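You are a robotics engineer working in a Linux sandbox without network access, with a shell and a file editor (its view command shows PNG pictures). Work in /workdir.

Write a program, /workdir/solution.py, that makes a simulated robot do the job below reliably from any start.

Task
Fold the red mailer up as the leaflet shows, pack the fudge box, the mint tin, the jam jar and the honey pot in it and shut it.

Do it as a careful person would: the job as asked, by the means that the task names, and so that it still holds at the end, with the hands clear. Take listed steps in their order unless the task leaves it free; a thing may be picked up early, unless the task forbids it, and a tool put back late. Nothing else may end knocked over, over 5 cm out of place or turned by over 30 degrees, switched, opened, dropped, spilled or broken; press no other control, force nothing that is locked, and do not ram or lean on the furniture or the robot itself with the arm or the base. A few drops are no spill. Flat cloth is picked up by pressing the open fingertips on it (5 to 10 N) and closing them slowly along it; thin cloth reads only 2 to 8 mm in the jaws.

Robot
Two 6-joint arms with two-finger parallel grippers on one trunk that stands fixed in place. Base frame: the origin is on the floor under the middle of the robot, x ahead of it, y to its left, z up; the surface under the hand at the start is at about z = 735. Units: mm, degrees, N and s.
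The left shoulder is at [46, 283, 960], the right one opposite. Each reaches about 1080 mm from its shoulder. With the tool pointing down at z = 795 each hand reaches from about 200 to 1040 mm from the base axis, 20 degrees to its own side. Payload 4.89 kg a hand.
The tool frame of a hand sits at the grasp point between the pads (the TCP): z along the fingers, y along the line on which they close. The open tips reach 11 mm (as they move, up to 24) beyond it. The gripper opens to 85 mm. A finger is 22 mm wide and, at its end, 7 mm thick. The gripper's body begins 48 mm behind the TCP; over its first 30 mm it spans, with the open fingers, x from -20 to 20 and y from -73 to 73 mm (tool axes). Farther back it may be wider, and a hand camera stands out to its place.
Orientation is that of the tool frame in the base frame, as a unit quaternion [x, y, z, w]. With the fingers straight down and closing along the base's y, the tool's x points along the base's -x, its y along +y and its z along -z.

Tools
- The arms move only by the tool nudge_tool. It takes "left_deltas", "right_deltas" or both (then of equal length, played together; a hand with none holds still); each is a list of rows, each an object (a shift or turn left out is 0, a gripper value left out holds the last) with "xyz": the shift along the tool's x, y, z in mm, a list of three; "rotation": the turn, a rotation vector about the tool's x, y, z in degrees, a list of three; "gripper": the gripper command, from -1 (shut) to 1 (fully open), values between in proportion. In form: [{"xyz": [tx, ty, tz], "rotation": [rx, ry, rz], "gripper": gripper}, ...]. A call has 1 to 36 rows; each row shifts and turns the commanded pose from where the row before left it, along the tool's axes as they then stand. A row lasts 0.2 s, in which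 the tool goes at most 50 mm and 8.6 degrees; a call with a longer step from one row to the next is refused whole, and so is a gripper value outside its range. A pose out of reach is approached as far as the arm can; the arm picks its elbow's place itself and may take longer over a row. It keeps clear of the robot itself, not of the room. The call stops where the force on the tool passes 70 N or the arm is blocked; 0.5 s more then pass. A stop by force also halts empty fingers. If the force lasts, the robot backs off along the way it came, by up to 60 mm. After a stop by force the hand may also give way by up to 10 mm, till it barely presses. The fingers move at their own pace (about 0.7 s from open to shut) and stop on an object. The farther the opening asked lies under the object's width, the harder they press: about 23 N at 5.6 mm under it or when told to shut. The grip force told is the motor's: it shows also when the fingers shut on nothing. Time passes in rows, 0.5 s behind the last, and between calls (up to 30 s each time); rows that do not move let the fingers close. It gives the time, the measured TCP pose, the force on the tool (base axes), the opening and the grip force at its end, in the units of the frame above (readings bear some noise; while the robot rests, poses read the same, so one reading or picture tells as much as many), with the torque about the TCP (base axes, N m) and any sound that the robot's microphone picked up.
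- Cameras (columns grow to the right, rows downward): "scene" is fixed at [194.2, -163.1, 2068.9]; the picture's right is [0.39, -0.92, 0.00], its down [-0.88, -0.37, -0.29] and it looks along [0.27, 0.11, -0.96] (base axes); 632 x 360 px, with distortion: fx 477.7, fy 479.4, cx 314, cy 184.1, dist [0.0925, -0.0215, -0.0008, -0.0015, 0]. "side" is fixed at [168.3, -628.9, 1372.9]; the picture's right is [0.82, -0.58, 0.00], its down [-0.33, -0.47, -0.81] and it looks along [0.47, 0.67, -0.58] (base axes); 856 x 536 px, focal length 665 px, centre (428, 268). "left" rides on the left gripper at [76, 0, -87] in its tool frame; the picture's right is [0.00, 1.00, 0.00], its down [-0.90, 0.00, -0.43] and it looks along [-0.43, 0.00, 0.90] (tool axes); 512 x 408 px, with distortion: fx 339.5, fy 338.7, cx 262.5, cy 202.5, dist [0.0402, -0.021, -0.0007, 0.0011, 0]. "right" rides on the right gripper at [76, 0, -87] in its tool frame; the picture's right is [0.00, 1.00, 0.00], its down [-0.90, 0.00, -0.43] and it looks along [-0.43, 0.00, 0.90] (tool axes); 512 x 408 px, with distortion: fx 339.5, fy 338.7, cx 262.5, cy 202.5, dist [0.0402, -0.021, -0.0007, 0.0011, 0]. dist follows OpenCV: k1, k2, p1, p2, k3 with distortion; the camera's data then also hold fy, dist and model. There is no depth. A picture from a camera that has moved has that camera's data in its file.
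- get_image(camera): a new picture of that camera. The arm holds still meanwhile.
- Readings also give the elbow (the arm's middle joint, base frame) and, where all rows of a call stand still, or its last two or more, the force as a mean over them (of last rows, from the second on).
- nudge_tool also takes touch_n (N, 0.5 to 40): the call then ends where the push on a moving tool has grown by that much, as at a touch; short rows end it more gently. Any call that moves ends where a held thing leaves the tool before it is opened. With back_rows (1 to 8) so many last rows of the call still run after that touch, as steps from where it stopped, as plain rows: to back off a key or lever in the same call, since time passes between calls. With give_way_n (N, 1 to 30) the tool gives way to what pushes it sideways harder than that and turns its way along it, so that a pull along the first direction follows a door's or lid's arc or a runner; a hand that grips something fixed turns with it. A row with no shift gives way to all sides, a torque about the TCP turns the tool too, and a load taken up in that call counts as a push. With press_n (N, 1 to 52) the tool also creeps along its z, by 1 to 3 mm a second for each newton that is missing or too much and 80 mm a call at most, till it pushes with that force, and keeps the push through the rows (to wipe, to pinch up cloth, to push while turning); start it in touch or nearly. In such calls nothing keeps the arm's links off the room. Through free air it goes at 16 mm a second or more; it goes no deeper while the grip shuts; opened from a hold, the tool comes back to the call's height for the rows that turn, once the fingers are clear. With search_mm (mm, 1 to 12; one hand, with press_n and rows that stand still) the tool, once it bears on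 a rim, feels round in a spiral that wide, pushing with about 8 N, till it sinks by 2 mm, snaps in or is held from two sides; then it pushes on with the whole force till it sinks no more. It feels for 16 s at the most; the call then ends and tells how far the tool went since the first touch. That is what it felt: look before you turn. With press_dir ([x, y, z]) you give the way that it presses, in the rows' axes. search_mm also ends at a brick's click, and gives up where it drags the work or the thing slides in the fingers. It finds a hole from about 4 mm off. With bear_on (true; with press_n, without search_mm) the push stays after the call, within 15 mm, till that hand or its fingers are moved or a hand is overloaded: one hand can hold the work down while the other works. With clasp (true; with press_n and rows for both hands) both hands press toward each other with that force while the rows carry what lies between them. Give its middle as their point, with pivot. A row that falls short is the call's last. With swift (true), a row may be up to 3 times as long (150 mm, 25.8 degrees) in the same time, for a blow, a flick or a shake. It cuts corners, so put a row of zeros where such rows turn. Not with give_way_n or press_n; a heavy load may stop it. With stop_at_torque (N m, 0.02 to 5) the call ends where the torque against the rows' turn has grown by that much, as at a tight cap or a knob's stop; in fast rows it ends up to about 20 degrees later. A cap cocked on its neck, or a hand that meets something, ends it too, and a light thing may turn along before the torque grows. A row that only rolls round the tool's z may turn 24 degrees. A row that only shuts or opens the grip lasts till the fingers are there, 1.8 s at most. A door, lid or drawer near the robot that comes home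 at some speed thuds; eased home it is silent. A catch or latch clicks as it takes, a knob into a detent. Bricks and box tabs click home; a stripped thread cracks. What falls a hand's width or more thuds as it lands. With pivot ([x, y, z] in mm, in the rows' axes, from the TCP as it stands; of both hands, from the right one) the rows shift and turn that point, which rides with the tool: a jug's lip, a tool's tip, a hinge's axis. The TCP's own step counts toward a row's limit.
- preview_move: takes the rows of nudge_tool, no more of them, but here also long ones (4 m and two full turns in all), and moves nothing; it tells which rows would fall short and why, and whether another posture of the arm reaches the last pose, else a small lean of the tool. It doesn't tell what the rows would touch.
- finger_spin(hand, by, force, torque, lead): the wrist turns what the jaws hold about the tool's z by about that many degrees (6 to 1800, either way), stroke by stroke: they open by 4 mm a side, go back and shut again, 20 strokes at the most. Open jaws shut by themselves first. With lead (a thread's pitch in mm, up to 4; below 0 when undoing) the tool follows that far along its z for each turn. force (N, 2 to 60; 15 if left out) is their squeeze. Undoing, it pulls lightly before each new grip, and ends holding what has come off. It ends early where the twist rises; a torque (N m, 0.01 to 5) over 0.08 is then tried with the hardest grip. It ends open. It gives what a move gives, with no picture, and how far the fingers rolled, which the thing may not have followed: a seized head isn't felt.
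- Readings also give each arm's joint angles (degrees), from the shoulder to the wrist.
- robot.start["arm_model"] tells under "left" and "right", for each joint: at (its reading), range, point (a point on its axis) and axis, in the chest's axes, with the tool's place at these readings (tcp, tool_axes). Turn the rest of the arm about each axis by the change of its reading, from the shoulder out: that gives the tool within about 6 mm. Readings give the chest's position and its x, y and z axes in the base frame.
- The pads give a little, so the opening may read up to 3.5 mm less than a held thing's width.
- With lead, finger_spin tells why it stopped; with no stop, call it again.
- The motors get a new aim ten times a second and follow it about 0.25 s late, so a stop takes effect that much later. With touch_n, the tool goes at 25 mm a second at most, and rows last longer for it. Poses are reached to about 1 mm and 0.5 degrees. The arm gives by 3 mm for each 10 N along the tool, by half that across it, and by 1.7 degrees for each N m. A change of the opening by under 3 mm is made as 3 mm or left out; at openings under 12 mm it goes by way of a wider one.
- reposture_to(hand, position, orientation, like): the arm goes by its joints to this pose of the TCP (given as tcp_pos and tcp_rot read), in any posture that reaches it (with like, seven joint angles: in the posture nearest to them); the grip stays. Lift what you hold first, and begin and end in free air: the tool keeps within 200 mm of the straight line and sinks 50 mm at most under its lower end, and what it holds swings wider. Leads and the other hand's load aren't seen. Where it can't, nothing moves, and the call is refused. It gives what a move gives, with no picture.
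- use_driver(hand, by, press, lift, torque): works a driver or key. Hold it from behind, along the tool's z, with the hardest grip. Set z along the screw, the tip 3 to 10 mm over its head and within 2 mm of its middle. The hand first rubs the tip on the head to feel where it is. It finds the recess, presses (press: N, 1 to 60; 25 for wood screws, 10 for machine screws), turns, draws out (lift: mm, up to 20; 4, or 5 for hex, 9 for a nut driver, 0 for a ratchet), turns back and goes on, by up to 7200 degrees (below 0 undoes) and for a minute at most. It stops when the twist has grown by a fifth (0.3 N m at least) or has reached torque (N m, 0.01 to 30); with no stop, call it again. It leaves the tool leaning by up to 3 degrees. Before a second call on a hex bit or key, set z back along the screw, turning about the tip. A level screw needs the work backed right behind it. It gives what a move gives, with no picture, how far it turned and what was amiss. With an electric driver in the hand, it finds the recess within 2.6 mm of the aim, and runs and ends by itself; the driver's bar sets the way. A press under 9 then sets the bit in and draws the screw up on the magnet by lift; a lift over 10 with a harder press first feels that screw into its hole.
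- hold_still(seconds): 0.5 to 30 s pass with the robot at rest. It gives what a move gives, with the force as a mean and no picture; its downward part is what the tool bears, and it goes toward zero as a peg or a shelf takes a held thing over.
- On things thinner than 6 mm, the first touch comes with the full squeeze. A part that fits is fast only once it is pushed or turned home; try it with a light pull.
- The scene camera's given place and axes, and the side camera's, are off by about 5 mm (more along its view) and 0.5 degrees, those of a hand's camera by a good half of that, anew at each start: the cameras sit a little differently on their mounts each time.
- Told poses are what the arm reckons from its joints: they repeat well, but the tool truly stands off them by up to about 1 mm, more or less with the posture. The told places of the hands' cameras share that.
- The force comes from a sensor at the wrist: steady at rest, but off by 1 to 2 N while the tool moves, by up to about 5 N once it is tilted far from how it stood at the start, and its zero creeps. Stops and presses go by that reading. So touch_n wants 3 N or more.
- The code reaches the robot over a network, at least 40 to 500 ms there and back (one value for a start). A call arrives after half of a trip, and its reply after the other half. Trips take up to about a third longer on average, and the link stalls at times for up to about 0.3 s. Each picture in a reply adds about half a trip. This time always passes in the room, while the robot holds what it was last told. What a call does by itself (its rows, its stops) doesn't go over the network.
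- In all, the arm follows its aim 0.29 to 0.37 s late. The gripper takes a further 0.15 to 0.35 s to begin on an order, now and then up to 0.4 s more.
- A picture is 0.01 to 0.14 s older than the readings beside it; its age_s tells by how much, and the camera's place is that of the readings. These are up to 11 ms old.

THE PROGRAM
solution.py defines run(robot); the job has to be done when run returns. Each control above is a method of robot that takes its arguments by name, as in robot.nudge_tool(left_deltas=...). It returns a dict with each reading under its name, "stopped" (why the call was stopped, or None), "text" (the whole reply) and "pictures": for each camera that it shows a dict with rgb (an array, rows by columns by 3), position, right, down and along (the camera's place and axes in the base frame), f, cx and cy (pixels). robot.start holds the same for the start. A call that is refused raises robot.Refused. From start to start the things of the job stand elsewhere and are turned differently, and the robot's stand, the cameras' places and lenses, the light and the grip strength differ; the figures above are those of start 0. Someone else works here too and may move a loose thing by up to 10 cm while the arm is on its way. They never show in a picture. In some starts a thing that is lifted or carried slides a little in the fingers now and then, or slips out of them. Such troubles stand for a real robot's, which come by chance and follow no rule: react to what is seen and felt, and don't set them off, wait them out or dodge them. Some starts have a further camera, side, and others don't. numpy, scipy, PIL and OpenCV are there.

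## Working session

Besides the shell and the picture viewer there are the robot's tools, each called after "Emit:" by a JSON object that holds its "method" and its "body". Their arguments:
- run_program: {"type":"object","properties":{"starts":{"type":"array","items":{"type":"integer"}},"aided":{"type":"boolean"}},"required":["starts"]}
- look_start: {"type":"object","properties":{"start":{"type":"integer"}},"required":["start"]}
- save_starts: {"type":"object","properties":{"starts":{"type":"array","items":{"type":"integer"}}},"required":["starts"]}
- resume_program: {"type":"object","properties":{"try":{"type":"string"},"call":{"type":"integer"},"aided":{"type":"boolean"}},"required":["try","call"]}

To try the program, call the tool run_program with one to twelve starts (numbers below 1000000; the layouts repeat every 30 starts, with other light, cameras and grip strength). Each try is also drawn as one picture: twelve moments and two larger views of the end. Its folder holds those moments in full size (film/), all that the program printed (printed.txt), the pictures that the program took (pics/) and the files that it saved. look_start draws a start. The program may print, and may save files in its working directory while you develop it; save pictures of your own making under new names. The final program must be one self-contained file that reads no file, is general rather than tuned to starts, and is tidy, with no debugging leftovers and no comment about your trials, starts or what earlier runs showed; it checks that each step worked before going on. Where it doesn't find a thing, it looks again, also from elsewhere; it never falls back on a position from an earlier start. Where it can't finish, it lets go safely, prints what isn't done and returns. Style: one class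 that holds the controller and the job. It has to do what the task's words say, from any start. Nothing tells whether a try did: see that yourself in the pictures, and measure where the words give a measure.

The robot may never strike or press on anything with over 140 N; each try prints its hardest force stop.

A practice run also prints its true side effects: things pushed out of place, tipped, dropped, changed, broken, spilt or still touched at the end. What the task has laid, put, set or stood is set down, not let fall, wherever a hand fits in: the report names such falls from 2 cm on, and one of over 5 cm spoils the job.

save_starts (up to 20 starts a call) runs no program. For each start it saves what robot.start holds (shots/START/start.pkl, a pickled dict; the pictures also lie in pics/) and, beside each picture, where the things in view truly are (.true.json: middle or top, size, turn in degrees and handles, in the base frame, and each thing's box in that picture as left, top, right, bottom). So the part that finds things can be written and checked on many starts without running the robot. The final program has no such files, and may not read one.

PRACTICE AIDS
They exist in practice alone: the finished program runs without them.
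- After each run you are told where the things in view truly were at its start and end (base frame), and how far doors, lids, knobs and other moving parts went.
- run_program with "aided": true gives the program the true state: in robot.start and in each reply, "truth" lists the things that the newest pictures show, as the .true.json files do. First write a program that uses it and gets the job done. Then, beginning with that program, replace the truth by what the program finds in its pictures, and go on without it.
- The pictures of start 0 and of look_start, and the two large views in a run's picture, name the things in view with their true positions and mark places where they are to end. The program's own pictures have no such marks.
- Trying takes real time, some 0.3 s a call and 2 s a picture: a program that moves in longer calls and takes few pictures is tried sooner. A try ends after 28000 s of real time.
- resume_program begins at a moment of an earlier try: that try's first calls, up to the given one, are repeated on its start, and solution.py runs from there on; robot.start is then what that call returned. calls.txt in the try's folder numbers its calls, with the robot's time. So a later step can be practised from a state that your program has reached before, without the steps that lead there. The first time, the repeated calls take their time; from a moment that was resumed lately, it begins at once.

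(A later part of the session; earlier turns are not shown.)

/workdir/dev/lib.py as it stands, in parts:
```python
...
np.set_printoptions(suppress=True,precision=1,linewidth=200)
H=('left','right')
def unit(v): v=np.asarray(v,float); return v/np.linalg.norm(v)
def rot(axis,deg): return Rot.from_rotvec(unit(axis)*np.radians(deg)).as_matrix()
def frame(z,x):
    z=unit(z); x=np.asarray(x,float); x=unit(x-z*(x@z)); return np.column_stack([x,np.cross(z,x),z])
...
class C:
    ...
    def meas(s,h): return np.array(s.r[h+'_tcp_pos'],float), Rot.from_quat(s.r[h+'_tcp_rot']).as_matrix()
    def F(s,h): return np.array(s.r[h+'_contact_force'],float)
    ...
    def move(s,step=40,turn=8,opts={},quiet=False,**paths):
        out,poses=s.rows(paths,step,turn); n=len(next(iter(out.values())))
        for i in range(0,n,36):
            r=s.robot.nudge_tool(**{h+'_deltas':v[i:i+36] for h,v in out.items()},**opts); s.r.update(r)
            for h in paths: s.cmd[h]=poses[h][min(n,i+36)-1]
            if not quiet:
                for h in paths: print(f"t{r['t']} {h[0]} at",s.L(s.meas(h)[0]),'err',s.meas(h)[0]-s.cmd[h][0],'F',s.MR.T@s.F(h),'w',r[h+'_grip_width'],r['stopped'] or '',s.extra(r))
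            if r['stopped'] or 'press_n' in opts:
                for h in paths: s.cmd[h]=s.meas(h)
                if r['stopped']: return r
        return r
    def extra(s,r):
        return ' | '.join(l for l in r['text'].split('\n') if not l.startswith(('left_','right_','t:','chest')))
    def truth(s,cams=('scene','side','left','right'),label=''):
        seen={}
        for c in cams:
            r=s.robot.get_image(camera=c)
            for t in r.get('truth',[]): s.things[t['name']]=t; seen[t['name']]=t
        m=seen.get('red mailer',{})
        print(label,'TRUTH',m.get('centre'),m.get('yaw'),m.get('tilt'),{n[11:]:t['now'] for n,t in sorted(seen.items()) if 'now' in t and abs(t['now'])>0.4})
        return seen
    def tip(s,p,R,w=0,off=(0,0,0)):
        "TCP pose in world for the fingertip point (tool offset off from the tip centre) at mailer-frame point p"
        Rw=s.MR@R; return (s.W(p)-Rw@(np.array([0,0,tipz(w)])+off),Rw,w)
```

View /workdir/runs/005_start23/film.png

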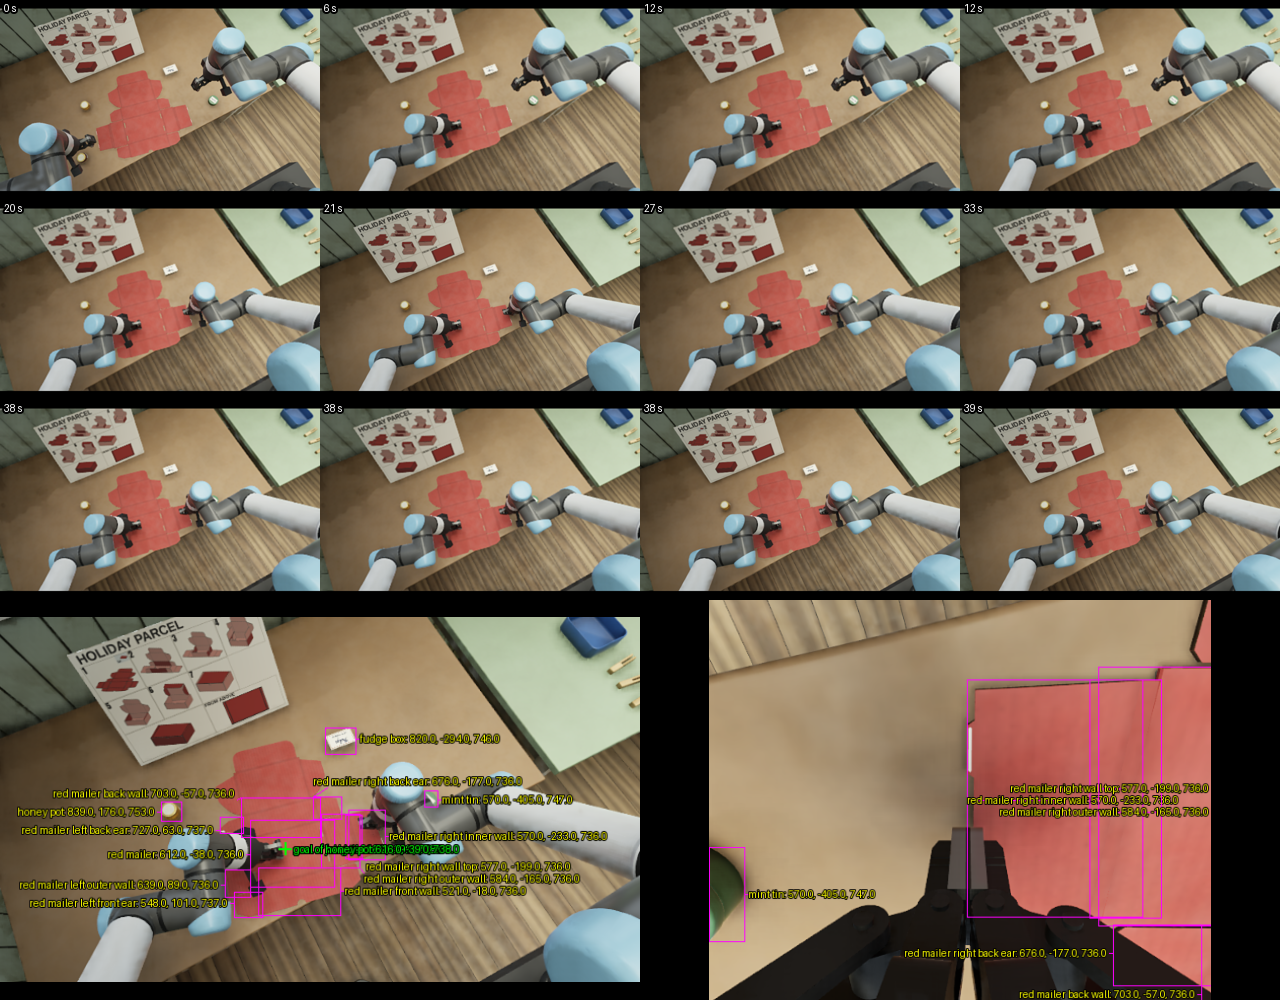

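```bash
cd /workdir; python3 - <<'E'
s=open('dev/lib.py').read()
s=s.replace("""r['stopped'] or '',s.extra(r))""","""s.extra(r))""")
s=s.replace("if not l.startswith(('left_','right_','t:','chest')))","if not l.startswith(('left_','right_','t:','chest','left joints','right joints'))).replace('the force on the tool changed by as much as was asked; the commanded pose now lies on the row\\'s line, as far along as the tool got','touch')")
s=s.replace("H=('left','right')","""H=('left','right')
import builtins,time
_log=open('/workdir/log.txt','w')
def print(*a): builtins.print(*a,file=_log,flush=True)""")
open('dev/lib.py','w').write(s)
E
cat > solution.py <<'E'
import sys; sys.path.insert(0,'/workdir/dev')
from lib import *
def run(robot):
    t0=time.time()
    c=C(robot); print(c.Mp)
    RL=frame([0.5,0,-0.866],[0,-1,0]); RR=frame([0,0,-1],[0,-1,0])
    c.move(left=[c.tip([-20,0,60],RL),c.tip([-20,0,20],RL)],right=[c.tip([250,0,60],RR),c.tip([250,0,20],RR)])
    c.move(left=[c.tip([-20,0,-2],RL)]*3,step=5)
    for x in (215,250):
        c.move(right=[c.tip([x,0,10],RR)])
        for z in (4,3,2,1,0,-1,-2)[:5 if x<240 else 9]: c.move(right=[c.tip([x,0,z],RR)]*3)
        c.move(right=[c.tip([x,0,10],RR)])
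    c.move(right=[c.tip([242,0,0.5],RR)]*2)
    for x in (238,236,235,234,233): c.move(right=[c.tip([x,0,0.5],RR)]*3)
    c.truth(('right',))
    for a in (2,4,8,12,16,20):
        c.move(right=[c.tip([168+65*np.cos(np.radians(a)),0,0.5+65*np.sin(np.radians(a))],RR)]*3)
        c.truth(('right',))
    print(time.time()-t0)
E
```

```text
(no output)
```

Emit:
{"method": "run_program", "body": {"starts": [23], "aided": true}}

```text
start 23: the program ran to its end; ended at 42 s after 37 calls; force stops 0; side effects: gift box is still touched; picture: runs/006_start23/film.png
truly, at the start (base frame, mm): red mailer middle [612.0, -38.0, 736.0], turned -102.0 degrees; fudge box middle [820.0, -294.0, 746.0], turned 84.0 degrees; red mailer inside top [616.0, -39.0, 738.0], turned -102.0 degrees; mint tin middle [570.0, -405.0, 747.0], turned -159.0 degrees; jam jar middle [611.0, 277.0, 753.0], turned 24.0 degrees; honey pot middle [839.0, 176.0, 753.0], turned 43.0 degrees; red mailer left inner wall middle [653.0, 157.0, 736.0], turned to 0.0 degrees (shut 90.0, open 0.0); red mailer left wall top middle [646.0, 123.0, 736.0], turned to 0.0 degrees (shut 90.0, open 0.0); red mailer left front ear middle [548.0, 101.0, 736.0], turned to -0.0 degrees (shut 90.0, open 0.0); red mailer left outer wall middle [639.0, 89.0, 736.0], turned to 0.0 degrees (shut 90.0, open 0.0); red mailer right inner wall middle [570.0, -233.0, 736.0], turned to 0.0 degrees (shut 90.0, open 0.0); red mailer right wall top middle [577.0, -199.0, 736.0], turned to 0.0 degrees (shut 90.0, open 0.0); red mailer right outer wall middle [584.0, -165.0, 736.0], turned to 0.0 degrees (shut 90.0, open 0.0); red mailer left back ear middle [727.0, 63.0, 736.0], turned to 0.0 degrees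 (shut 90.0, open 0.0); red mailer right back ear middle [676.0, -177.0, 736.0], turned to 0.0 degrees (shut 90.0, open 0.0); red mailer right front ear middle [496.0, -138.0, 736.0], turned to -0.0 degrees (shut 90.0, open 0.0)
truly, at the end (base frame, mm): red mailer middle [612.0, -38.0, 736.0], turned -102.0 degrees; fudge box middle [820.0, -294.0, 746.0], turned 84.0 degrees; red mailer inside top [616.0, -39.0, 738.0], turned -102.0 degrees; mint tin middle [570.0, -405.0, 747.0], turned -159.0 degrees; jam jar middle [611.0, 277.0, 753.0], turned 24.0 degrees; honey pot middle [839.0, 176.0, 753.0], turned 43.0 degrees; red mailer right inner wall middle [570.0, -233.0, 737.0], turned to 0.0 degrees (shut 90.0, open 0.0); red mailer right wall top middle [577.0, -199.0, 737.0], turned to -0.0 degrees (shut 90.0, open 0.0); red mailer back wall middle [703.0, -58.0, 736.0], turned to 0.0 degrees (shut 90.0, open 0.0); red mailer left outer wall middle [639.0, 89.0, 736.0], turned to 0.0 degrees (shut 90.0, open 0.0); red mailer front wall middle [521.0, -19.0, 736.0], turned to 0.0 degrees (shut 90.0, open 0.0); red mailer right outer wall middle [585.0, -165.0, 736.0], turned to 0.0 degrees (shut 90.0, open 0.0); red mailer left back ear middle [727.0, 62.0, 736.0], turned to 0.0 degrees (shut 90.0, open 0.0); red mailer left front ear middle [548.0, 101.0, 737.0], turned to 0.0 degrees (shut 90.0, open 0.0); red mailer left wall top middle [646.0, 123.0, 736.0], turned to -0.0 degrees (shut 90.0, open 0.0); red mailer right back ear middle [676.0, -177.0, 737.0], turned to 0.0 degrees (shut 90.0, open 0.0)
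truly, parts that move: red mailer left inner wall turns from 90 (shut) to 0 (open) degrees: 0 at the start, 0 to 0 on the way, 0 at the end; red mailer left wall top turns from 90 (shut) to 0 (open) degrees: 0 at the start, 0 to 0 on the way, -0 at the end; red mailer left front ear turns from 90 (shut) to 0 (open) degrees: -0 at the start, -0 to -0 on the way, 0 at the end; red mailer left outer wall turns from 90 (shut) to 0 (open) degrees: 0 at the start, 0 to 0 on the way, 0 at the end; red mailer right inner wall turns from 90 (shut) to 0 (open) degrees: 0 at the start, 0 to 0 on the way, 0 at the end; red mailer right wall top turns from 90 (shut) to 0 (open) degrees: 0 at the start, 0 to 0 on the way, -0 at the end; red mailer right outer wall turns from 90 (shut) to 0 (open) degrees: 0 at the start, 0 to 0 on the way, 0 at the end; red mailer left back ear turns from 90 (shut) to 0 (open) degrees: 0 at the start, 0 to 0 on the way, 0 at the end
```

```bash
cd /workdir; cat log.txt
```

```text
[612. -38. 735.]
t2.3 l at [-31.7  -0.2  42.1] err [-0.3 -0.4  1.1] F [ 0.3 -0.   0.2] w 0.0 
t2.3 r at [250.2  -0.7  43.6] err [-0.7 -0.1 -0.6] F [-0.7  0.1  0.2] w 0.0 
t4.5 l at [-32.   -0.1  23.6] err [-0.1 -0.1  4.6] F [ 0.  -2.1  9.1] w 0.0 
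t5.4 r at [215.1  -0.7  34.3] err [-0.7  0.   0.1] F [-0.   0.1 -0.3] w 0.0 
t6.8 r at [215.5  -0.3  28. ] err [-0.4 -0.4 -0.2] F [-0.   0.6 -0.3] w 0.0 
t8.1 r at [215.5  -0.3  27.2] err [-0.4 -0.4 -0. ] F [-0.1  0.3 -0.2] w 0.0 
t9.4 r at [215.5  -0.4  26.8] err [-0.5 -0.4  0.6] F [-0.6  1.2  0.9] w 0.0 
t10.8 r at [215.5  -0.4  26.8] err [-0.5 -0.4  1.6] F [-0.1  0.3  4.6] w 0.0 
t12.1 r at [215.5  -0.4  26.7] err [-0.5 -0.4  2.5] F [ 0.5 -0.2  7.1] w 0.0 
t13.1 r at [215.5  -0.8  34.4] err [-0.9 -0.3  0.2] F [-0.2 -0.2 -0.7] w 0.0 
t14.0 r at [250.2   0.   34.4] err [-0.  -0.2  0.2] F [-0.2  0.4  0.1] w 0.0 
t15.3 r at [250.4  -0.1  28.2] err [-0.2 -0.4 -0. ] F [-0.4  0.1  0.3] w 0.0 
t16.7 r at [250.3  -0.1  27.4] err [-0.1 -0.3  0.2] F [-0.5  0.3  0. ] w 0.0 
t18.0 r at [250.2  -0.4  26.4] err [-0.4 -0.2  0.2] F [-0.7  0.1  0.4] w 0.0 
t19.4 r at [250.2  -0.3  25.5] err [-0.3 -0.2  0.3] F [-0.4  0.3  0.6] w 0.0 
t20.7 r at [250.3  -0.6  24.7] err [-0.6 -0.2  0.5] F [-0.4  0.   0.2] w 0.0 
t22.0 r at [250.7   0.1  23.7] err [-0.  -0.7  0.5] F [0.  1.2 2.7] w 0.0 
t23.4 r at [250.7   0.1  23.7] err [-0.  -0.7  1.5] F [0.3 0.5 5.4] w 0.0 
t24.3 r at [250.6  -0.3  34.1] err [-0.4 -0.6 -0.1] F [ 0.1  0.2 -0.5] w 0.0 
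t25.5 r at [242.1  -0.5  24.6] err [-0.5  0.  -0.1] F [ 0.2  0.  -0.7] w 0.0 
t26.8 r at [237.9  -0.4  25. ] err [-0.3  0.2  0.3] F [-0.5  0.3 -0.2] w 0.0 
t28.1 r at [235.9  -0.1  24.2] err [-0.   0.1 -0.5] F [-0.1 -0.3  0. ] w 0.0 
t29.5 r at [235.1  -0.   24.8] err [-0.  -0.1  0.1] F [-0.2  0.1 -0.1] w 0.0 
t30.8 r at [234.4  -0.1  25.5] err [-0.1 -0.4  0.8] F [0.7 0.2 1.6] w 0.0 
t32.1 r at [234.    0.1  25.9] err [-0.2 -1.   1.2] F [ 2.  -0.6  3.5] w 0.0 
 TRUTH [612.0, -38.0, 736.0] -102.0 0 {}
t33.7 r at [233.3  -0.2  27. ] err [-0.3 -0.3 -0. ] F [ 0.3  0.1 -0.5] w 0.0 
 TRUTH [612.0, -38.0, 736.0] -102.0 0 {}
t35.3 r at [233.4  -0.2  28.9] err [-0.3 -0.5 -0.4] F [-0.3 -0.3 -0.5] w 0.0 
 TRUTH [612.0, -38.0, 736.0] -102.0 0 {}
t36.8 r at [232.4  -0.1  33.3] err [-0.1 -0.  -0.5] F [-0.8 -0.4 -0.7] w 0.0 
 TRUTH [612.0, -38.0, 736.0] -102.0 0 {}
t38.4 r at [231.6  -0.1  37.9] err [-0.1  0.  -0.4] F [-0.6  0.3 -0.4] w 0.0 
 TRUTH [612.0, -38.0, 736.0] -102.0 0 {}
t39.9 r at [230.6  -0.2  42.8] err [-0.2 -0.1  0.1] F [-0.3  0.3 -0.6] w 0.0 
 TRUTH [612.0, -38.0, 736.0] -102.0 0 {}
t41.4 r at [229.8  -0.3  46.9] err [-0.5 -0.6 -0.1] F [-0.2  0.5 -0.8] w 0.0 
 TRUTH [612.0, -38.0, 736.0] -102.0 0 {}
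97.43204641342163
```

```bash
cd /workdir; cat >> dev/lib.py <<'E'
def pad(c,p,n,tilt,w=85,camsign=1):
    "pose with the inner tip edge of one finger at p; its pad faces horizontal direction n, turned up by tilt"
    n=unit(n); up=np.array([0,0,1.]); t=np.radians(tilt)
    nn=n*np.cos(t)+up*np.sin(t); z=n*np.sin(t)-up*np.cos(t)
    y=nn*camsign; R=np.column_stack([np.cross(y,z),y,z])
    return c.tip(p,R,w,off=(0,-camsign*w/2,0))
E
cat > solution.py <<'E'
import sys; sys.path.insert(0,'/workdir/dev')
from lib import *
def run(robot):
    t0=time.time()
    c=C(robot); print(c.Mp)
    RL=frame([0.5,0,-0.866],[0,-1,0]); 
    P=lambda x,z,t=4: pad(c,[x,0,z],[-1,0,0],t)
    print(P(240,60)[1])
    c.move(left=[c.tip([-20,0,60],RL),c.tip([-20,0,20],RL)],right=[P(240,60),P(240,20)])
    c.move(left=[c.tip([-20,0,-4],RL)]*3,step=5)
    for z in (2,1,0,-1): c.move(right=[P(236,z)]*3,step=5)
    for x in (231,230,229,228,227): c.move(right=[P(x,0.5)]*3)
    for a in (2,5,10,20,30,45):
        c.move(right=[P(168+59*np.cos(np.radians(a)),0.5+59*np.sin(np.radians(a)))]*3,step=3)
        if a in(10,45): c.truth(('right',))
    print(time.time()-t0)
E
```

```text
(no output)
```

Emit:
{"method": "run_program", "body": {"starts": [23], "aided": true}}

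```text
start 23: the program ran to its end; ended at 29 s after 19 calls; force stops 0; side effects: gift box is still touched; gift box right inner is still touched; picture: runs/007_start23/film.png
truly, at the start (base frame, mm): red mailer middle [612.0, -38.0, 736.0], turned -102.0 degrees; fudge box middle [820.0, -294.0, 746.0], turned 84.0 degrees; red mailer inside top [616.0, -39.0, 738.0], turned -102.0 degrees; mint tin middle [570.0, -405.0, 747.0], turned -159.0 degrees; jam jar middle [611.0, 277.0, 753.0], turned 24.0 degrees; honey pot middle [839.0, 176.0, 753.0], turned 43.0 degrees; red mailer left inner wall middle [653.0, 157.0, 736.0], turned to 0.0 degrees (shut 90.0, open 0.0); red mailer left wall top middle [646.0, 123.0, 736.0], turned to 0.0 degrees (shut 90.0, open 0.0); red mailer left front ear middle [548.0, 101.0, 736.0], turned to -0.0 degrees (shut 90.0, open 0.0); red mailer left outer wall middle [639.0, 89.0, 736.0], turned to 0.0 degrees (shut 90.0, open 0.0); red mailer right inner wall middle [570.0, -233.0, 736.0], turned to 0.0 degrees (shut 90.0, open 0.0); red mailer right wall top middle [577.0, -199.0, 736.0], turned to 0.0 degrees (shut 90.0, open 0.0); red mailer right outer wall middle [584.0, -165.0, 736.0], turned to 0.0 degrees (shut 90.0, open 0.0); red mailer left back ear middle [727.0, 63.0, 736.0], turned to 0.0 degrees (shut 90.0, open 0.0); red mailer right back ear middle [676.0, -177.0, 736.0], turned to 0.0 degrees (shut 90.0, open 0.0); red mailer right front ear middle [496.0, -138.0, 736.0], turned to -0.0 degrees (shut 90.0, open 0.0)
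truly, at the end (base frame, mm): red mailer middle [612.0, -37.0, 736.0], turned -102.0 degrees; fudge box middle [820.0, -294.0, 746.0], turned 84.0 degrees; red mailer inside top [616.0, -38.0, 738.0], turned -102.0 degrees; mint tin middle [570.0, -405.0, 747.0], turned -159.0 degrees; jam jar middle [611.0, 277.0, 753.0], turned 24.0 degrees; honey pot middle [839.0, 176.0, 753.0], turned 43.0 degrees; red mailer right inner wall middle [572.0, -224.0, 759.0], turned to 23.3 degrees (shut 90.0, open 0.0); red mailer right wall top middle [577.0, -198.0, 738.0], turned to 18.0 degrees (shut 90.0, open 0.0); red mailer right outer wall middle [585.0, -165.0, 736.0], turned to -0.0 degrees (shut 90.0, open 0.0); red mailer back wall middle [703.0, -57.0, 736.0], turned to 0.0 degrees (shut 90.0, open 0.0); red mailer left outer wall middle [640.0, 90.0, 736.0], turned to 0.0 degrees (shut 90.0, open 0.0); red mailer front wall middle [521.0, -18.0, 736.0], turned to 0.0 degrees (shut 90.0, open 0.0); red mailer right back ear middle [676.0, -177.0, 737.0], turned to 0.0 degrees (shut 90.0, open 0.0); red mailer right front ear middle [497.0, -138.0, 737.0], turned to 0.0 degrees (shut 90.0, open 0.0); red mailer left back ear middle [728.0, 63.0, 736.0], turned to 0.0 degrees (shut 90.0, open 0.0); red mailer left front ear middle [548.0, 102.0, 737.0], turned to 0.0 degrees (shut 90.0, open 0.0)
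truly, parts that move: red mailer left inner wall turns from 90 (shut) to 0 (open) degrees: 0 at the start, 0 to 0 on the way, 0 at the end; red mailer left wall top turns from 90 (shut) to 0 (open) degrees: 0 at the start, 0 to 0 on the way, 0 at the end; red mailer left front ear turns from 90 (shut) to 0 (open) degrees: -0 at the start, -0 to -0 on the way, 0 at the end; red mailer left outer wall turns from 90 (shut) to 0 (open) degrees: 0 at the start, 0 to 0 on the way, 0 at the end; red mailer right inner wall turns from 90 (shut) to 0 (open) degrees: 0 at the start, 0 to 23.3 on the way, 23.3 at the end; red mailer right wall top turns from 90 (shut) to 0 (open) degrees: 0 at the start, 0 to 18 on the way, 18 at the end; red mailer right outer wall turns from 90 (shut) to 0 (open) degrees: 0 at the start, 0 to 2.5 on the way, -0 at the end; red mailer left back ear turns from 90 (shut) to 0 (open) degrees: 0 at the start, 0 to 0 on the way, 0 at the end
```

```bash
cd /workdir; cat log.txt
```

```text
[612. -38. 735.]
[[-1.   0.2  0. ]
 [ 0.2  1.   0.1]
 [ 0.   0.1 -1. ]]
t2.5 l at [-31.9   0.7  41.3] err [ 0.6 -0.3  0.3] F [-0.5  0.8 -1.3] w 0.0 
t2.5 r at [198.4  -0.5  33.5] err [-0.5  0.  -0.5] F [-0.9 -0.3  0.1] w 85.2 
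t4.7 l at [-31.7   0.6  23.3] err [ 0.5 -0.5  6.3] F [-0.4 -3.6 12.6] w 0.0 
t6.6 r at [194.4  -0.2  16.2] err [-0.2  0.   0.2] F [-0.6  0.2  0. ] w 85.2 
t7.9 r at [194.8  -0.5  15.4] err [-0.6 -0.3  0.4] F [-0.6  0.3  0.1] w 85.2 
t9.3 r at [194.6  -0.6  14.1] err [-0.6 -0.1  0.1] F [-0.8  0.3  0.3] w 85.2 
t10.6 r at [194.7  -0.   13.9] err [-0.1 -0.3  0.9] F [-1.   1.6  2.1] w 85.2 
t12.0 r at [189.3  -0.3  14.2] err [-0.2  0.1 -0.3] F [-0.3  0.  -0.3] w 85.2 
t13.3 r at [188.5  -0.2  14.5] err [-0.2 -0.   0. ] F [-0.3 -0.3 -0.4] w 85.2 
t14.7 r at [187.4  -0.2  14.6] err [-0.2 -0.   0.1] F [ 0.1  0.4 -0.2] w 85.2 
t16.0 r at [187.1  -0.1  14.2] err [-0.3 -0.7 -0.3] F [2.6 0.3 0.8] w 85.2 
t17.4 r at [187.   -0.1  14.3] err [-0.5 -1.6 -0.2] F [ 3.1  0.4 -0.3] w 85.2 
t18.7 r at [186.8   0.1  16.4] err [-0.2 -1.4 -0.1] F [ 5.1 -0.3 -0.3] w 85.2 
t20.2 r at [186.6  -0.2  18.9] err [-0.5 -1.4 -0.7] F [ 3.5  0.3 -0.5] w 85.2 
t21.8 r at [186.1  -0.   23.8] err [-0.3 -1.6 -0.9] F [ 4.8 -0.3 -0.1] w 85.2 
 TRUTH [612.0, -38.0, 736.0] -102.0 0 {'right inner wall': 2.6, 'right outer wall': 1.6, 'right wall top': 2.7}
t24.0 r at [183.8  -0.3  34.5] err [-0.7 -1.9 -0.1] F [ 4.4 -0.2 -0.4] w 85.2 
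t25.9 r at [179.8  -0.3  43.5] err [-0.8 -2.2 -0.5] F [6.7 0.3 0.8] w 85.6 
t28.2 r at [170.2  -0.3  56.3] err [-0.8 -2.   0.1] F [6.3 0.5 2.6] w 85.6 
 TRUTH [612.0, -37.0, 736.0] -102.0 0 {'right inner wall': 23.3, 'right wall top': 18.0}
39.58821702003479
```

```bash
cd /workdir; cat > solution.py <<'E'
import sys; sys.path.insert(0,'/workdir/dev')
from lib import *
def run(robot):
    t0=time.time()
    c=C(robot); print(c.Mp)
    RL=frame([0.6,0,-0.8],[0,-1,0]); 
    P=lambda x,z,t=6: pad(c,[x,-86,z],[-1,0,0],t,w=50)
    def A(a,r,off=0,t=6):
        a=np.radians(a); return P(95+r*np.cos(a)+(1.5+off)*np.sin(a),1.5+r*np.sin(a)-(1.5+off)*np.cos(a),t)
    c.move(left=[c.tip([-60,0,60],RL),c.tip([-60,0,20],RL)],right=[P(160,60),P(160,20)])
    c.move(left=[c.tip([-60,0,-4],RL)]*3,right=[P(157,0.5)]*3,step=5)
    c.move(right=[P(150.5,0.5)]*3,step=2)
    c.move(right=[A(a,55) for a in (3,6,10,15,20,25,30,35,40,45)]+[A(45,50),A(45,50)],step=4)
    for a0,a in ((45,45),(45,90),(80,120),(100,150)):
        c.move(right=[A(b,48) for b in np.linspace(a0,a,8)]+[A(a,48)]*2,step=8)
        c.truth(('right',),f'held {a}')
        c.move(right=[A(b,48) for b in np.linspace(a,max(a-80,10),8)],step=8)
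        c.truth(('right',),'released')
        robot.hold_still(seconds=4)
        c.truth(('right',),'later')
    print(time.time()-t0)
E
```

```text
(no output)
```

Emit:
{"method": "run_program", "body": {"starts": [23], "aided": true}}

```text
start 23: the program ran to its end; ended at 60 s after 28 calls; force stops 0; side effects: gift box is still touched; picture: runs/008_start23/film.png
truly, at the start (base frame, mm): red mailer middle [612.0, -38.0, 736.0], turned -102.0 degrees; fudge box middle [820.0, -294.0, 746.0], turned 84.0 degrees; red mailer inside top [616.0, -39.0, 738.0], turned -102.0 degrees; mint tin middle [570.0, -405.0, 747.0], turned -159.0 degrees; jam jar middle [611.0, 277.0, 753.0], turned 24.0 degrees; honey pot middle [839.0, 176.0, 753.0], turned 43.0 degrees; red mailer left inner wall middle [653.0, 157.0, 736.0], turned to 0.0 degrees (shut 90.0, open 0.0); red mailer left wall top middle [646.0, 123.0, 736.0], turned to 0.0 degrees (shut 90.0, open 0.0); red mailer left front ear middle [548.0, 101.0, 736.0], turned to -0.0 degrees (shut 90.0, open 0.0); red mailer left outer wall middle [639.0, 89.0, 736.0], turned to 0.0 degrees (shut 90.0, open 0.0); red mailer right inner wall middle [570.0, -233.0, 736.0], turned to 0.0 degrees (shut 90.0, open 0.0); red mailer right wall top middle [577.0, -199.0, 736.0], turned to 0.0 degrees (shut 90.0, open 0.0); red mailer right outer wall middle [584.0, -165.0, 736.0], turned to 0.0 degrees (shut 90.0, open 0.0); red mailer left back ear middle [727.0, 63.0, 736.0], turned to 0.0 degrees (shut 90.0, open 0.0); red mailer right back ear middle [676.0, -177.0, 736.0], turned to 0.0 degrees (shut 90.0, open 0.0); red mailer right front ear middle [496.0, -138.0, 736.0], turned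 to -0.0 degrees (shut 90.0, open 0.0)
truly, at the end (base frame, mm): red mailer middle [612.0, -38.0, 736.0], turned -102.0 degrees; fudge box middle [820.0, -294.0, 746.0], turned 84.0 degrees; red mailer inside top [616.0, -39.0, 738.0], turned -102.0 degrees; mint tin middle [570.0, -405.0, 747.0], turned -159.0 degrees; jam jar middle [611.0, 277.0, 753.0], turned 24.0 degrees; honey pot middle [839.0, 176.0, 753.0], turned 43.0 degrees; red mailer left outer wall middle [640.0, 89.0, 736.0], turned to 0.0 degrees (shut 90.0, open 0.0); red mailer right front ear middle [497.0, -138.0, 739.0], turned to 6.2 degrees (shut 90.0, open 0.0); red mailer left wall top middle [647.0, 123.0, 737.0], turned to -0.0 degrees (shut 90.0, open 0.0); red mailer left back ear middle [728.0, 62.0, 737.0], turned to 0.0 degrees (shut 90.0, open 0.0); red mailer left front ear middle [548.0, 101.0, 737.0], turned to 0.0 degrees (shut 90.0, open 0.0); red mailer front wall middle [522.0, -18.0, 737.0], turned to 0.1 degrees (shut 90.0, open 0.0); red mailer right outer wall middle [585.0, -165.0, 736.0], turned to -0.0 degrees (shut 90.0, open 0.0); red mailer back wall middle [703.0, -58.0, 736.0], turned to 0.0 degrees (shut 90.0, open 0.0); red mailer left inner wall middle [654.0, 157.0, 737.0], turned to -0.0 degrees (shut 90.0, open 0.0); red mailer right wall top middle [577.0, -199.0, 737.0], turned to -0.0 degrees (shut 90.0, open 0.0)
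truly, parts that move: red mailer left inner wall turns from 90 (shut) to 0 (open) degrees: 0 at the start, 0 to 0 on the way, -0 at the end; red mailer left wall top turns from 90 (shut) to 0 (open) degrees: 0 at the start, 0 to 0 on the way, -0 at the end; red mailer left front ear turns from 90 (shut) to 0 (open) degrees: -0 at the start, -0 to -0 on the way, 0 at the end; red mailer left outer wall turns from 90 (shut) to 0 (open) degrees: 0 at the start, 0 to 0 on the way, 0 at the end; red mailer right inner wall turns from 90 (shut) to 0 (open) degrees: 0 at the start, 0 to 0 on the way, -0 at the end; red mailer right wall top turns from 90 (shut) to 0 (open) degrees: 0 at the start, 0 to 0 on the way, -0 at the end; red mailer right outer wall turns from 90 (shut) to 0 (open) degrees: 0 at the start, 0 to 0 on the way, -0 at the end; red mailer left back ear turns from 90 (shut) to 0 (open) degrees: 0 at the start, 0 to 0 on the way, 0 at the end
```

```bash
cd /workdir; cat log.txt
```

```text
[612. -38. 735.]
t2.5 l at [-74.8   0.6  39.7] err [0.6 0.1 0.3] F [ 0.   0.9 -1.7] w 0.0 
t2.5 r at [137.7 -86.4  43.6] err [-0.4 -0.2  0. ] F [-1.1 -0.2 -0.2] w 50.5 
t4.7 l at [-74.3   0.3  22.4] err [ 0.2 -0.3  7. ] F [ 0.2 -4.8 15.6] w 0.0 
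t4.7 r at [134.7 -86.6  24.8] err [-0.6 -0.3  0.7] F [-0.6  0.3  0. ] w 50.5 
t6.6 r at [129.  -86.4  24.2] err [-0.6 -1.   0.1] F [ 2.2  0.9 -0.3] w 50.8 
t11.3 r at [109.1 -86.7  59.2] err [-0.8 -0.2 -0.2] F [-0.   0.1 -0.1] w 50.5 
t14.1 r at [107.6 -86.   57.9] err [-0.1 -0.3 -0.1] F [-0.   0.1 -0.4] w 50.5 
held 45 TRUTH [612.0, -38.0, 736.0] -102.0 0 {'right front ear': 7.4}
t16.6 r at [119.8 -86.2  31.6] err [-0.2  0.1 -0.3] F [-0.4 -0.3 -0.1] w 50.5 
released TRUTH [612.0, -38.0, 736.0] -102.0 0 {'right front ear': 5.4}
later TRUTH [612.0, -38.0, 736.0] -102.0 0 {'right front ear': 5.5}
t25.0 r at [ 74.1 -86.3  73.2] err [-0.3 -0.2  0.1] F [0.2 0.  0. ] w 50.5 
held 90 TRUTH [612.0, -38.0, 736.0] -102.0 0 {'right front ear': 6.1}
t28.9 r at [120.2 -86.4  31.6] err [-0.5 -0.2 -0.3] F [-0.4 -0.2 -0.4] w 50.5 
released TRUTH [612.0, -38.0, 736.0] -102.0 0 {'right front ear': 5.2}
later TRUTH [612.0, -38.0, 736.0] -102.0 0 {'right front ear': 5.3}
t37.9 r at [ 49.8 -86.2  67. ] err [-0.3 -0.1 -0.4] F [-0.2  0.1 -0.3] w 50.5 
held 120 TRUTH [612.0, -38.0, 736.0] -102.0 0 {'right front ear': 6.1}
t41.9 r at [110.3 -86.6  54.8] err [-0.6 -0.1  0. ] F [-0.7  0.1  0. ] w 50.5 
released TRUTH [612.0, -38.0, 736.0] -102.0 0 {'right front ear': 6.1}
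later TRUTH [612.0, -38.0, 736.0] -102.0 0 {'right front ear': 6.1}
t50.9 r at [ 31.8 -86.4  49.7] err [-0.4 -0.1 -0.7] F [-0.7 -0.  -0.2] w 50.5 
held 150 TRUTH [612.0, -38.0, 736.0] -102.0 0 {'right front ear': 6.1}
t54.8 r at [ 91.  -86.4  69.6] err [-0.5 -0.8 -0.1] F [-0.5  0.2 -0.3] w 50.5 
released TRUTH [612.0, -38.0, 736.0] -102.0 0 {'right front ear': 6.1}
later TRUTH [612.0, -38.0, 736.0] -102.0 0 {'right front ear': 6.2}
76.50394129753113
```

```bash
cd /workdir; cat > solution.py <<'E'
import sys; sys.path.insert(0,'/workdir/dev')
from lib import *
def run(robot):
    t0=time.time()
    c=C(robot); print(c.Mp)
    RL=frame([0.6,0,-0.8],[0,-1,0]); 
    P=lambda x,z,t=5: pad(c,[x,-86,z],[-1,0,0],t,w=50)
    def A(a,r,off=0,t=5):
        a=np.radians(a); return P(95+r*np.cos(a)+(1.5+off)*np.sin(a),1.5+r*np.sin(a)-(1.5+off)*np.cos(a),t)
    c.move(left=[c.tip([-60,0,60],RL),c.tip([-60,0,20],RL)],right=[P(160,60),P(160,20)])
    c.move(left=[c.tip([-60,0,-4],RL)]*3,right=[P(157,0)]*3,step=5)
    c.move(right=[P(148.5,0)]*3,step=2)
    for a in (4,8,14,22,32,45):
        c.move(right=[A(a,53.5,off=a/8)]*2,step=3)
        c.truth(('right',),f'a {a}')
    for a0,a in ((45,45),(45,90),(80,120),(100,150)):
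        c.move(right=[A(b,48) for b in np.linspace(a0,a,8)]+[A(a,48)]*2,step=8)
        c.truth(('right',),f'held {a}')
        c.move(right=[A(b,46) for b in np.linspace(a,max(a-70,15),8)],step=8)
        c.truth(('right',),'released')
        robot.hold_still(seconds=2)
        c.truth(('right',),'later')
    print(time.time()-t0)
E
```

```text
(no output)
```

Emit:
{"method": "run_program", "body": {"starts": [23], "aided": true}}

```text
start 23: the program ran to its end; ended at 57 s after 39 calls; force stops 0; side effects: gift box is still touched; picture: runs/009_start23/film.png
truly, at the start (base frame, mm): red mailer middle [612.0, -38.0, 736.0], turned -102.0 degrees; fudge box middle [820.0, -294.0, 746.0], turned 84.0 degrees; red mailer inside top [616.0, -39.0, 738.0], turned -102.0 degrees; mint tin middle [570.0, -405.0, 747.0], turned -159.0 degrees; jam jar middle [611.0, 277.0, 753.0], turned 24.0 degrees; honey pot middle [839.0, 176.0, 753.0], turned 43.0 degrees; red mailer left inner wall middle [653.0, 157.0, 736.0], turned to 0.0 degrees (shut 90.0, open 0.0); red mailer left wall top middle [646.0, 123.0, 736.0], turned to 0.0 degrees (shut 90.0, open 0.0); red mailer left front ear middle [548.0, 101.0, 736.0], turned to -0.0 degrees (shut 90.0, open 0.0); red mailer left outer wall middle [639.0, 89.0, 736.0], turned to 0.0 degrees (shut 90.0, open 0.0); red mailer right inner wall middle [570.0, -233.0, 736.0], turned to 0.0 degrees (shut 90.0, open 0.0); red mailer right wall top middle [577.0, -199.0, 736.0], turned to 0.0 degrees (shut 90.0, open 0.0); red mailer right outer wall middle [584.0, -165.0, 736.0], turned to 0.0 degrees (shut 90.0, open 0.0); red mailer left back ear middle [727.0, 63.0, 736.0], turned to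 0.0 degrees (shut 90.0, open 0.0); red mailer right back ear middle [676.0, -177.0, 736.0], turned to 0.0 degrees (shut 90.0, open 0.0); red mailer right front ear middle [496.0, -138.0, 736.0], turned to -0.0 degrees (shut 90.0, open 0.0)
truly, at the end (base frame, mm): red mailer middle [612.0, -38.0, 736.0], turned -102.0 degrees; fudge box middle [820.0, -294.0, 746.0], turned 84.0 degrees; red mailer inside top [616.0, -39.0, 738.0], turned -102.0 degrees; mint tin middle [570.0, -405.0, 747.0], turned -159.0 degrees; jam jar middle [611.0, 277.0, 753.0], turned 24.0 degrees; honey pot middle [839.0, 176.0, 753.0], turned 43.0 degrees; red mailer left outer wall middle [640.0, 89.0, 736.0], turned to 0.0 degrees (shut 90.0, open 0.0); red mailer right front ear middle [497.0, -138.0, 737.0], turned to -0.0 degrees (shut 90.0, open 0.0); red mailer left wall top middle [647.0, 123.0, 737.0], turned to -0.0 degrees (shut 90.0, open 0.0); red mailer left back ear middle [728.0, 62.0, 737.0], turned to 0.0 degrees (shut 90.0, open 0.0); red mailer left front ear middle [548.0, 101.0, 737.0], turned to 0.0 degrees (shut 90.0, open 0.0); red mailer front wall middle [522.0, -18.0, 737.0], turned to 0.0 degrees (shut 90.0, open 0.0); red mailer back wall middle [703.0, -58.0, 736.0], turned to 0.0 degrees (shut 90.0, open 0.0); red mailer right outer wall middle [585.0, -165.0, 736.0], turned to -0.0 degrees (shut 90.0, open 0.0); red mailer left inner wall middle [654.0, 157.0, 737.0], turned to -0.0 degrees (shut 90.0, open 0.0); red mailer right wall top middle [577.0, -199.0, 736.0], turned to -0.0 degrees (shut 90.0, open 0.0)
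truly, parts that move: red mailer left inner wall turns from 90 (shut) to 0 (open) degrees: 0 at the start, 0 to 0 on the way, -0 at the end; red mailer left wall top turns from 90 (shut) to 0 (open) degrees: 0 at the start, 0 to 0 on the way, -0 at the end; red mailer left front ear turns from 90 (shut) to 0 (open) degrees: -0 at the start, -0 to -0 on the way, 0 at the end; red mailer left outer wall turns from 90 (shut) to 0 (open) degrees: 0 at the start, 0 to 0 on the way, 0 at the end; red mailer right inner wall turns from 90 (shut) to 0 (open) degrees: 0 at the start, 0 to 0 on the way, -0 at the end; red mailer right wall top turns from 90 (shut) to 0 (open) degrees: 0 at the start, 0 to 0 on the way, -0 at the end; red mailer right outer wall turns from 90 (shut) to 0 (open) degrees: 0 at the start, 0 to 0 on the way, -0 at the end; red mailer left back ear turns from 90 (shut) to 0 (open) degrees: 0 at the start, 0 to 0 on the way, 0 at the end
```

```bash
cd /workdir; cat log.txt
```

```text
[612. -38. 735.]
t2.3 l at [-73.9   0.   39.8] err [-0.1 -0.6  0.4] F [ 0.2  0.1 -0.1] w 0.0 
t2.3 r at [136.7 -87.   44. ] err [-0.9  0.5  0.8] F [-1.  -0.1  0.4] w 50.5 
t4.5 l at [-74.2   0.3  22.4] err [ 0.2 -0.4  7. ] F [ 0.2 -4.4 15.6] w 0.0 
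t4.5 r at [134.7 -86.2  23.8] err [-0.3 -0.7  0.6] F [-0.4  0.1  0.3] w 50.5 
t6.6 r at [126.6 -85.9  25.3] err [-0.1 -1.2  2.1] F [ 2.7 -0.6  4.4] w 50.8 
t8.0 r at [125.9 -86.9  27. ] err [-1.  -0.3  0.6] F [-0.4  0.4 -0.6] w 50.5 
a 4 TRUTH [612.0, -38.0, 736.0] -102.0 0 {}
t9.5 r at [126.3 -86.6  30. ] err [-0.8 -0.9  0.3] F [-0.7  0.3 -0.3] w 50.5 
a 8 TRUTH [612.0, -38.0, 736.0] -102.0 0 {}
t11.0 r at [125.5 -86.   35. ] err [-0.2 -0.9  0.5] F [-0.1 -0.3 -0.1] w 50.5 
a 14 TRUTH [612.0, -38.0, 736.0] -102.0 0 {}
t12.8 r at [123.8 -86.1  41.8] err [-0.3 -0.6  1. ] F [-0.3 -0.3 -0.1] w 50.5 
a 22 TRUTH [612.0, -38.0, 736.0] -102.0 0 {}
t14.6 r at [120.9 -86.3  49.1] err [-0.4 -0.6  0.7] F [ 0.   0.3 -0.4] w 50.5 
a 32 TRUTH [612.0, -38.0, 736.0] -102.0 0 {}
t16.5 r at [115.3 -86.1  58.3] err [-0.2 -0.5  0.8] F [-0.3 -0.3 -1. ] w 50.5 
a 45 TRUTH [612.0, -38.0, 736.0] -102.0 0 {}
t19.5 r at [107.8 -86.4  58.4] err [-0.5 -0.8  0.8] F [0.4 0.2 0. ] w 50.5 
held 45 TRUTH [612.0, -38.0, 736.0] -102.0 0 {}
t22.0 r at [117.7 -86.5  36.1] err [-0.7 -0.8  1. ] F [-0.6 -0.   0. ] w 50.5 
released TRUTH [612.0, -38.0, 736.0] -102.0 0 {}
later TRUTH [612.0, -38.0, 736.0] -102.0 0 {}
t28.4 r at [ 74.5 -86.   73.6] err [-0.2 -1.1  0.9] F [-0.3  0.  -0.4] w 50.5 
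held 90 TRUTH [612.0, -38.0, 736.0] -102.0 0 {}
t32.3 r at [116.7 -86.2  39.9] err [-0.4 -0.9  0.9] F [-0.6 -0.  -0.2] w 50.5 
released TRUTH [612.0, -38.0, 736.0] -102.0 0 {}
later TRUTH [612.0, -38.0, 736.0] -102.0 0 {}
t39.2 r at [ 50.3 -86.2  67.3] err [-0.4 -1.   0.3] F [-0.4  0.2  0.2] w 50.5 
held 120 TRUTH [612.0, -38.0, 736.0] -102.0 0 {}
t43.1 r at [103.4 -85.9  59.7] err [-0.  -0.8  0.7] F [-0.5 -0.2 -0.1] w 50.5 
released TRUTH [612.0, -38.0, 736.0] -102.0 0 {}
later TRUTH [612.0, -38.0, 736.0] -102.0 0 {}
t49.8 r at [ 31.9 -86.2  50.9] err [-0.4 -0.7  0.9] F [ 0.  -0.1 -0.4] w 50.5 
held 150 TRUTH [612.0, -38.0, 736.0] -102.0 0 {}
t53.7 r at [ 82.5 -85.8  70.3] err [-0.1 -1.2  0.6] F [-0.8 -0.1 -0.4] w 50.5 
released TRUTH [612.0, -38.0, 736.0] -102.0 0 {}
later TRUTH [612.0, -38.0, 736.0] -102.0 0 {}
84.52258706092834
```

```bash
cd /workdir; cat > solution.py <<'E'
import sys; sys.path.insert(0,'/workdir/dev')
from lib import *
def run(robot):
    t0=time.time()
    c=C(robot); print(c.Mp)
    RL=frame([0.6,0,-0.8],[0,-1,0]); 
    tests={'inner85':(lambda x,z: pad(c,[x,0,z],[-1,0,0],4,w=85),0),
      'inner40 t12':(lambda x,z: pad(c,[x,0,z],[-1,0,0],12,w=40),0),
      'outer':(lambda x,z: c.tip([x,0,z],frame([0,0,-1],[0,-1,0])),7),
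      'side':(lambda x,z: c.tip([x,0,z],frame([0,0,-1],[1,0,0])),11)}
    c.move(left=[c.tip([-60,0,60],RL),c.tip([-60,0,20],RL)],quiet=True)
    c.move(left=[c.tip([-60,0,-5],RL)]*3,step=5)
    for name,(P,o) in tests.items():
        print(name)
        c.move(right=[P(240+o,40),P(240+o,10)],quiet=True)
        for d in (4,1,0,-1,-2,-3,-4,-5,-8):
            x=229.5+o+d
            c.move(right=[(c.cmd['right'][0]+[0,0,6],c.cmd['right'][1]),P(x,6),P(x,6),P(x,3),P(x,-1.5),P(x,-1.5),P(x,-1.5),P(x,-1.5)],step=10,quiet=True)
            e=c.MR.T@(c.meas('right')[0]-c.cmd['right'][0])
            print(f'  d {d} -> x {d+e[0]:.1f} z {e[2]-1.5:.1f} F',c.MR.T@c.F('right'))
        c.move(right=[P(240+o,40)],quiet=True)
    print(time.time()-t0)
E
```

```text
(no output)
```

Emit:
{"method": "run_program", "body": {"starts": [23], "aided": true}}

```text
start 23: the program ran to its end; ended at 103 s after 46 calls; force stops 0; side effects: gift box is still touched; picture: runs/010_start23/film.png
truly, at the start (base frame, mm): red mailer middle [612.0, -38.0, 736.0], turned -102.0 degrees; fudge box middle [820.0, -294.0, 746.0], turned 84.0 degrees; red mailer inside top [616.0, -39.0, 738.0], turned -102.0 degrees; mint tin middle [570.0, -405.0, 747.0], turned -159.0 degrees; jam jar middle [611.0, 277.0, 753.0], turned 24.0 degrees; honey pot middle [839.0, 176.0, 753.0], turned 43.0 degrees; red mailer left inner wall middle [653.0, 157.0, 736.0], turned to 0.0 degrees (shut 90.0, open 0.0); red mailer left wall top middle [646.0, 123.0, 736.0], turned to 0.0 degrees (shut 90.0, open 0.0); red mailer left front ear middle [548.0, 101.0, 736.0], turned to -0.0 degrees (shut 90.0, open 0.0); red mailer left outer wall middle [639.0, 89.0, 736.0], turned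 to 0.0 degrees (shut 90.0, open 0.0); red mailer right inner wall middle [570.0, -233.0, 736.0], turned to 0.0 degrees (shut 90.0, open 0.0); red mailer right wall top middle [577.0, -199.0, 736.0], turned to 0.0 degrees (shut 90.0, open 0.0); red mailer right outer wall middle [584.0, -165.0, 736.0], turned to 0.0 degrees (shut 90.0, open 0.0); red mailer left back ear middle [727.0, 63.0, 736.0], turned to 0.0 degrees (shut 90.0, open 0.0); red mailer right back ear middle [676.0, -177.0, 736.0], turned to 0.0 degrees (shut 90.0, open 0.0); red mailer right front ear middle [496.0, -138.0, 736.0], turned to -0.0 degrees (shut 90.0, open 0.0)
truly, at the end (base frame, mm): red mailer middle [613.0, -37.0, 736.0], turned -102.0 degrees; fudge box middle [820.0, -294.0, 746.0], turned 84.0 degrees; red mailer inside top [617.0, -38.0, 738.0], turned -102.0 degrees; mint tin middle [570.0, -405.0, 747.0], turned -159.0 degrees; jam jar middle [611.0, 277.0, 753.0], turned 24.0 degrees; honey pot middle [839.0, 176.0, 753.0], turned 43.0 degrees; red mailer left outer wall middle [640.0, 90.0, 737.0], turned to 0.0 degrees (shut 90.0, open 0.0); red mailer right inner wall middle [571.0, -231.0, 737.0], turned to 0.0 degrees (shut 90.0, open 0.0); red mailer left wall top middle [648.0, 124.0, 737.0], turned to -0.0 degrees (shut 90.0, open 0.0); red mailer left back ear middle [728.0, 64.0, 737.0], turned to 0.0 degrees (shut 90.0, open 0.0); red mailer left front ear middle [549.0, 102.0, 737.0], turned to 0.0 degrees (shut 90.0, open 0.0); red mailer right wall top middle [578.0, -198.0, 737.0], turned to -0.0 degrees (shut 90.0, open 0.0); red mailer back wall middle [704.0, -56.0, 737.0], turned to 0.0 degrees (shut 90.0, open 0.0); red mailer front wall middle [522.0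, -17.0, 737.0], turned to 0.1 degrees (shut 90.0, open 0.0); red mailer left inner wall middle [655.0, 158.0, 737.0], turned to -0.0 degrees (shut 90.0, open 0.0); red mailer right outer wall middle [586.0, -164.0, 737.0], turned to 0.0 degrees (shut 90.0, open 0.0)
truly, parts that move: red mailer left inner wall turns from 90 (shut) to 0 (open) degrees: 0 at the start, 0 to 0 on the way, -0 at the end; red mailer left wall top turns from 90 (shut) to 0 (open) degrees: 0 at the start, 0 to 0 on the way, -0 at the end; red mailer left front ear turns from 90 (shut) to 0 (open) degrees: -0 at the start, -0 to -0 on the way, 0 at the end; red mailer left outer wall turns from 90 (shut) to 0 (open) degrees: 0 at the start, 0 to 0 on the way, 0 at the end; red mailer right inner wall turns from 90 (shut) to 0 (open) degrees: 0 at the start, 0 to 0.7 on the way, 0 at the end; red mailer right wall top turns from 90 (shut) to 0 (open) degrees: 0 at the start, 0 to 0.9 on the way, -0 at the end; red mailer right outer wall turns from 90 (shut) to 0 (open) degrees: 0 at the start, 0 to 0.3 on the way, 0 at the end; red mailer left back ear turns from 90 (shut) to 0 (open) degrees: 0 at the start, 0 to 0 on the way, 0 at the end
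```

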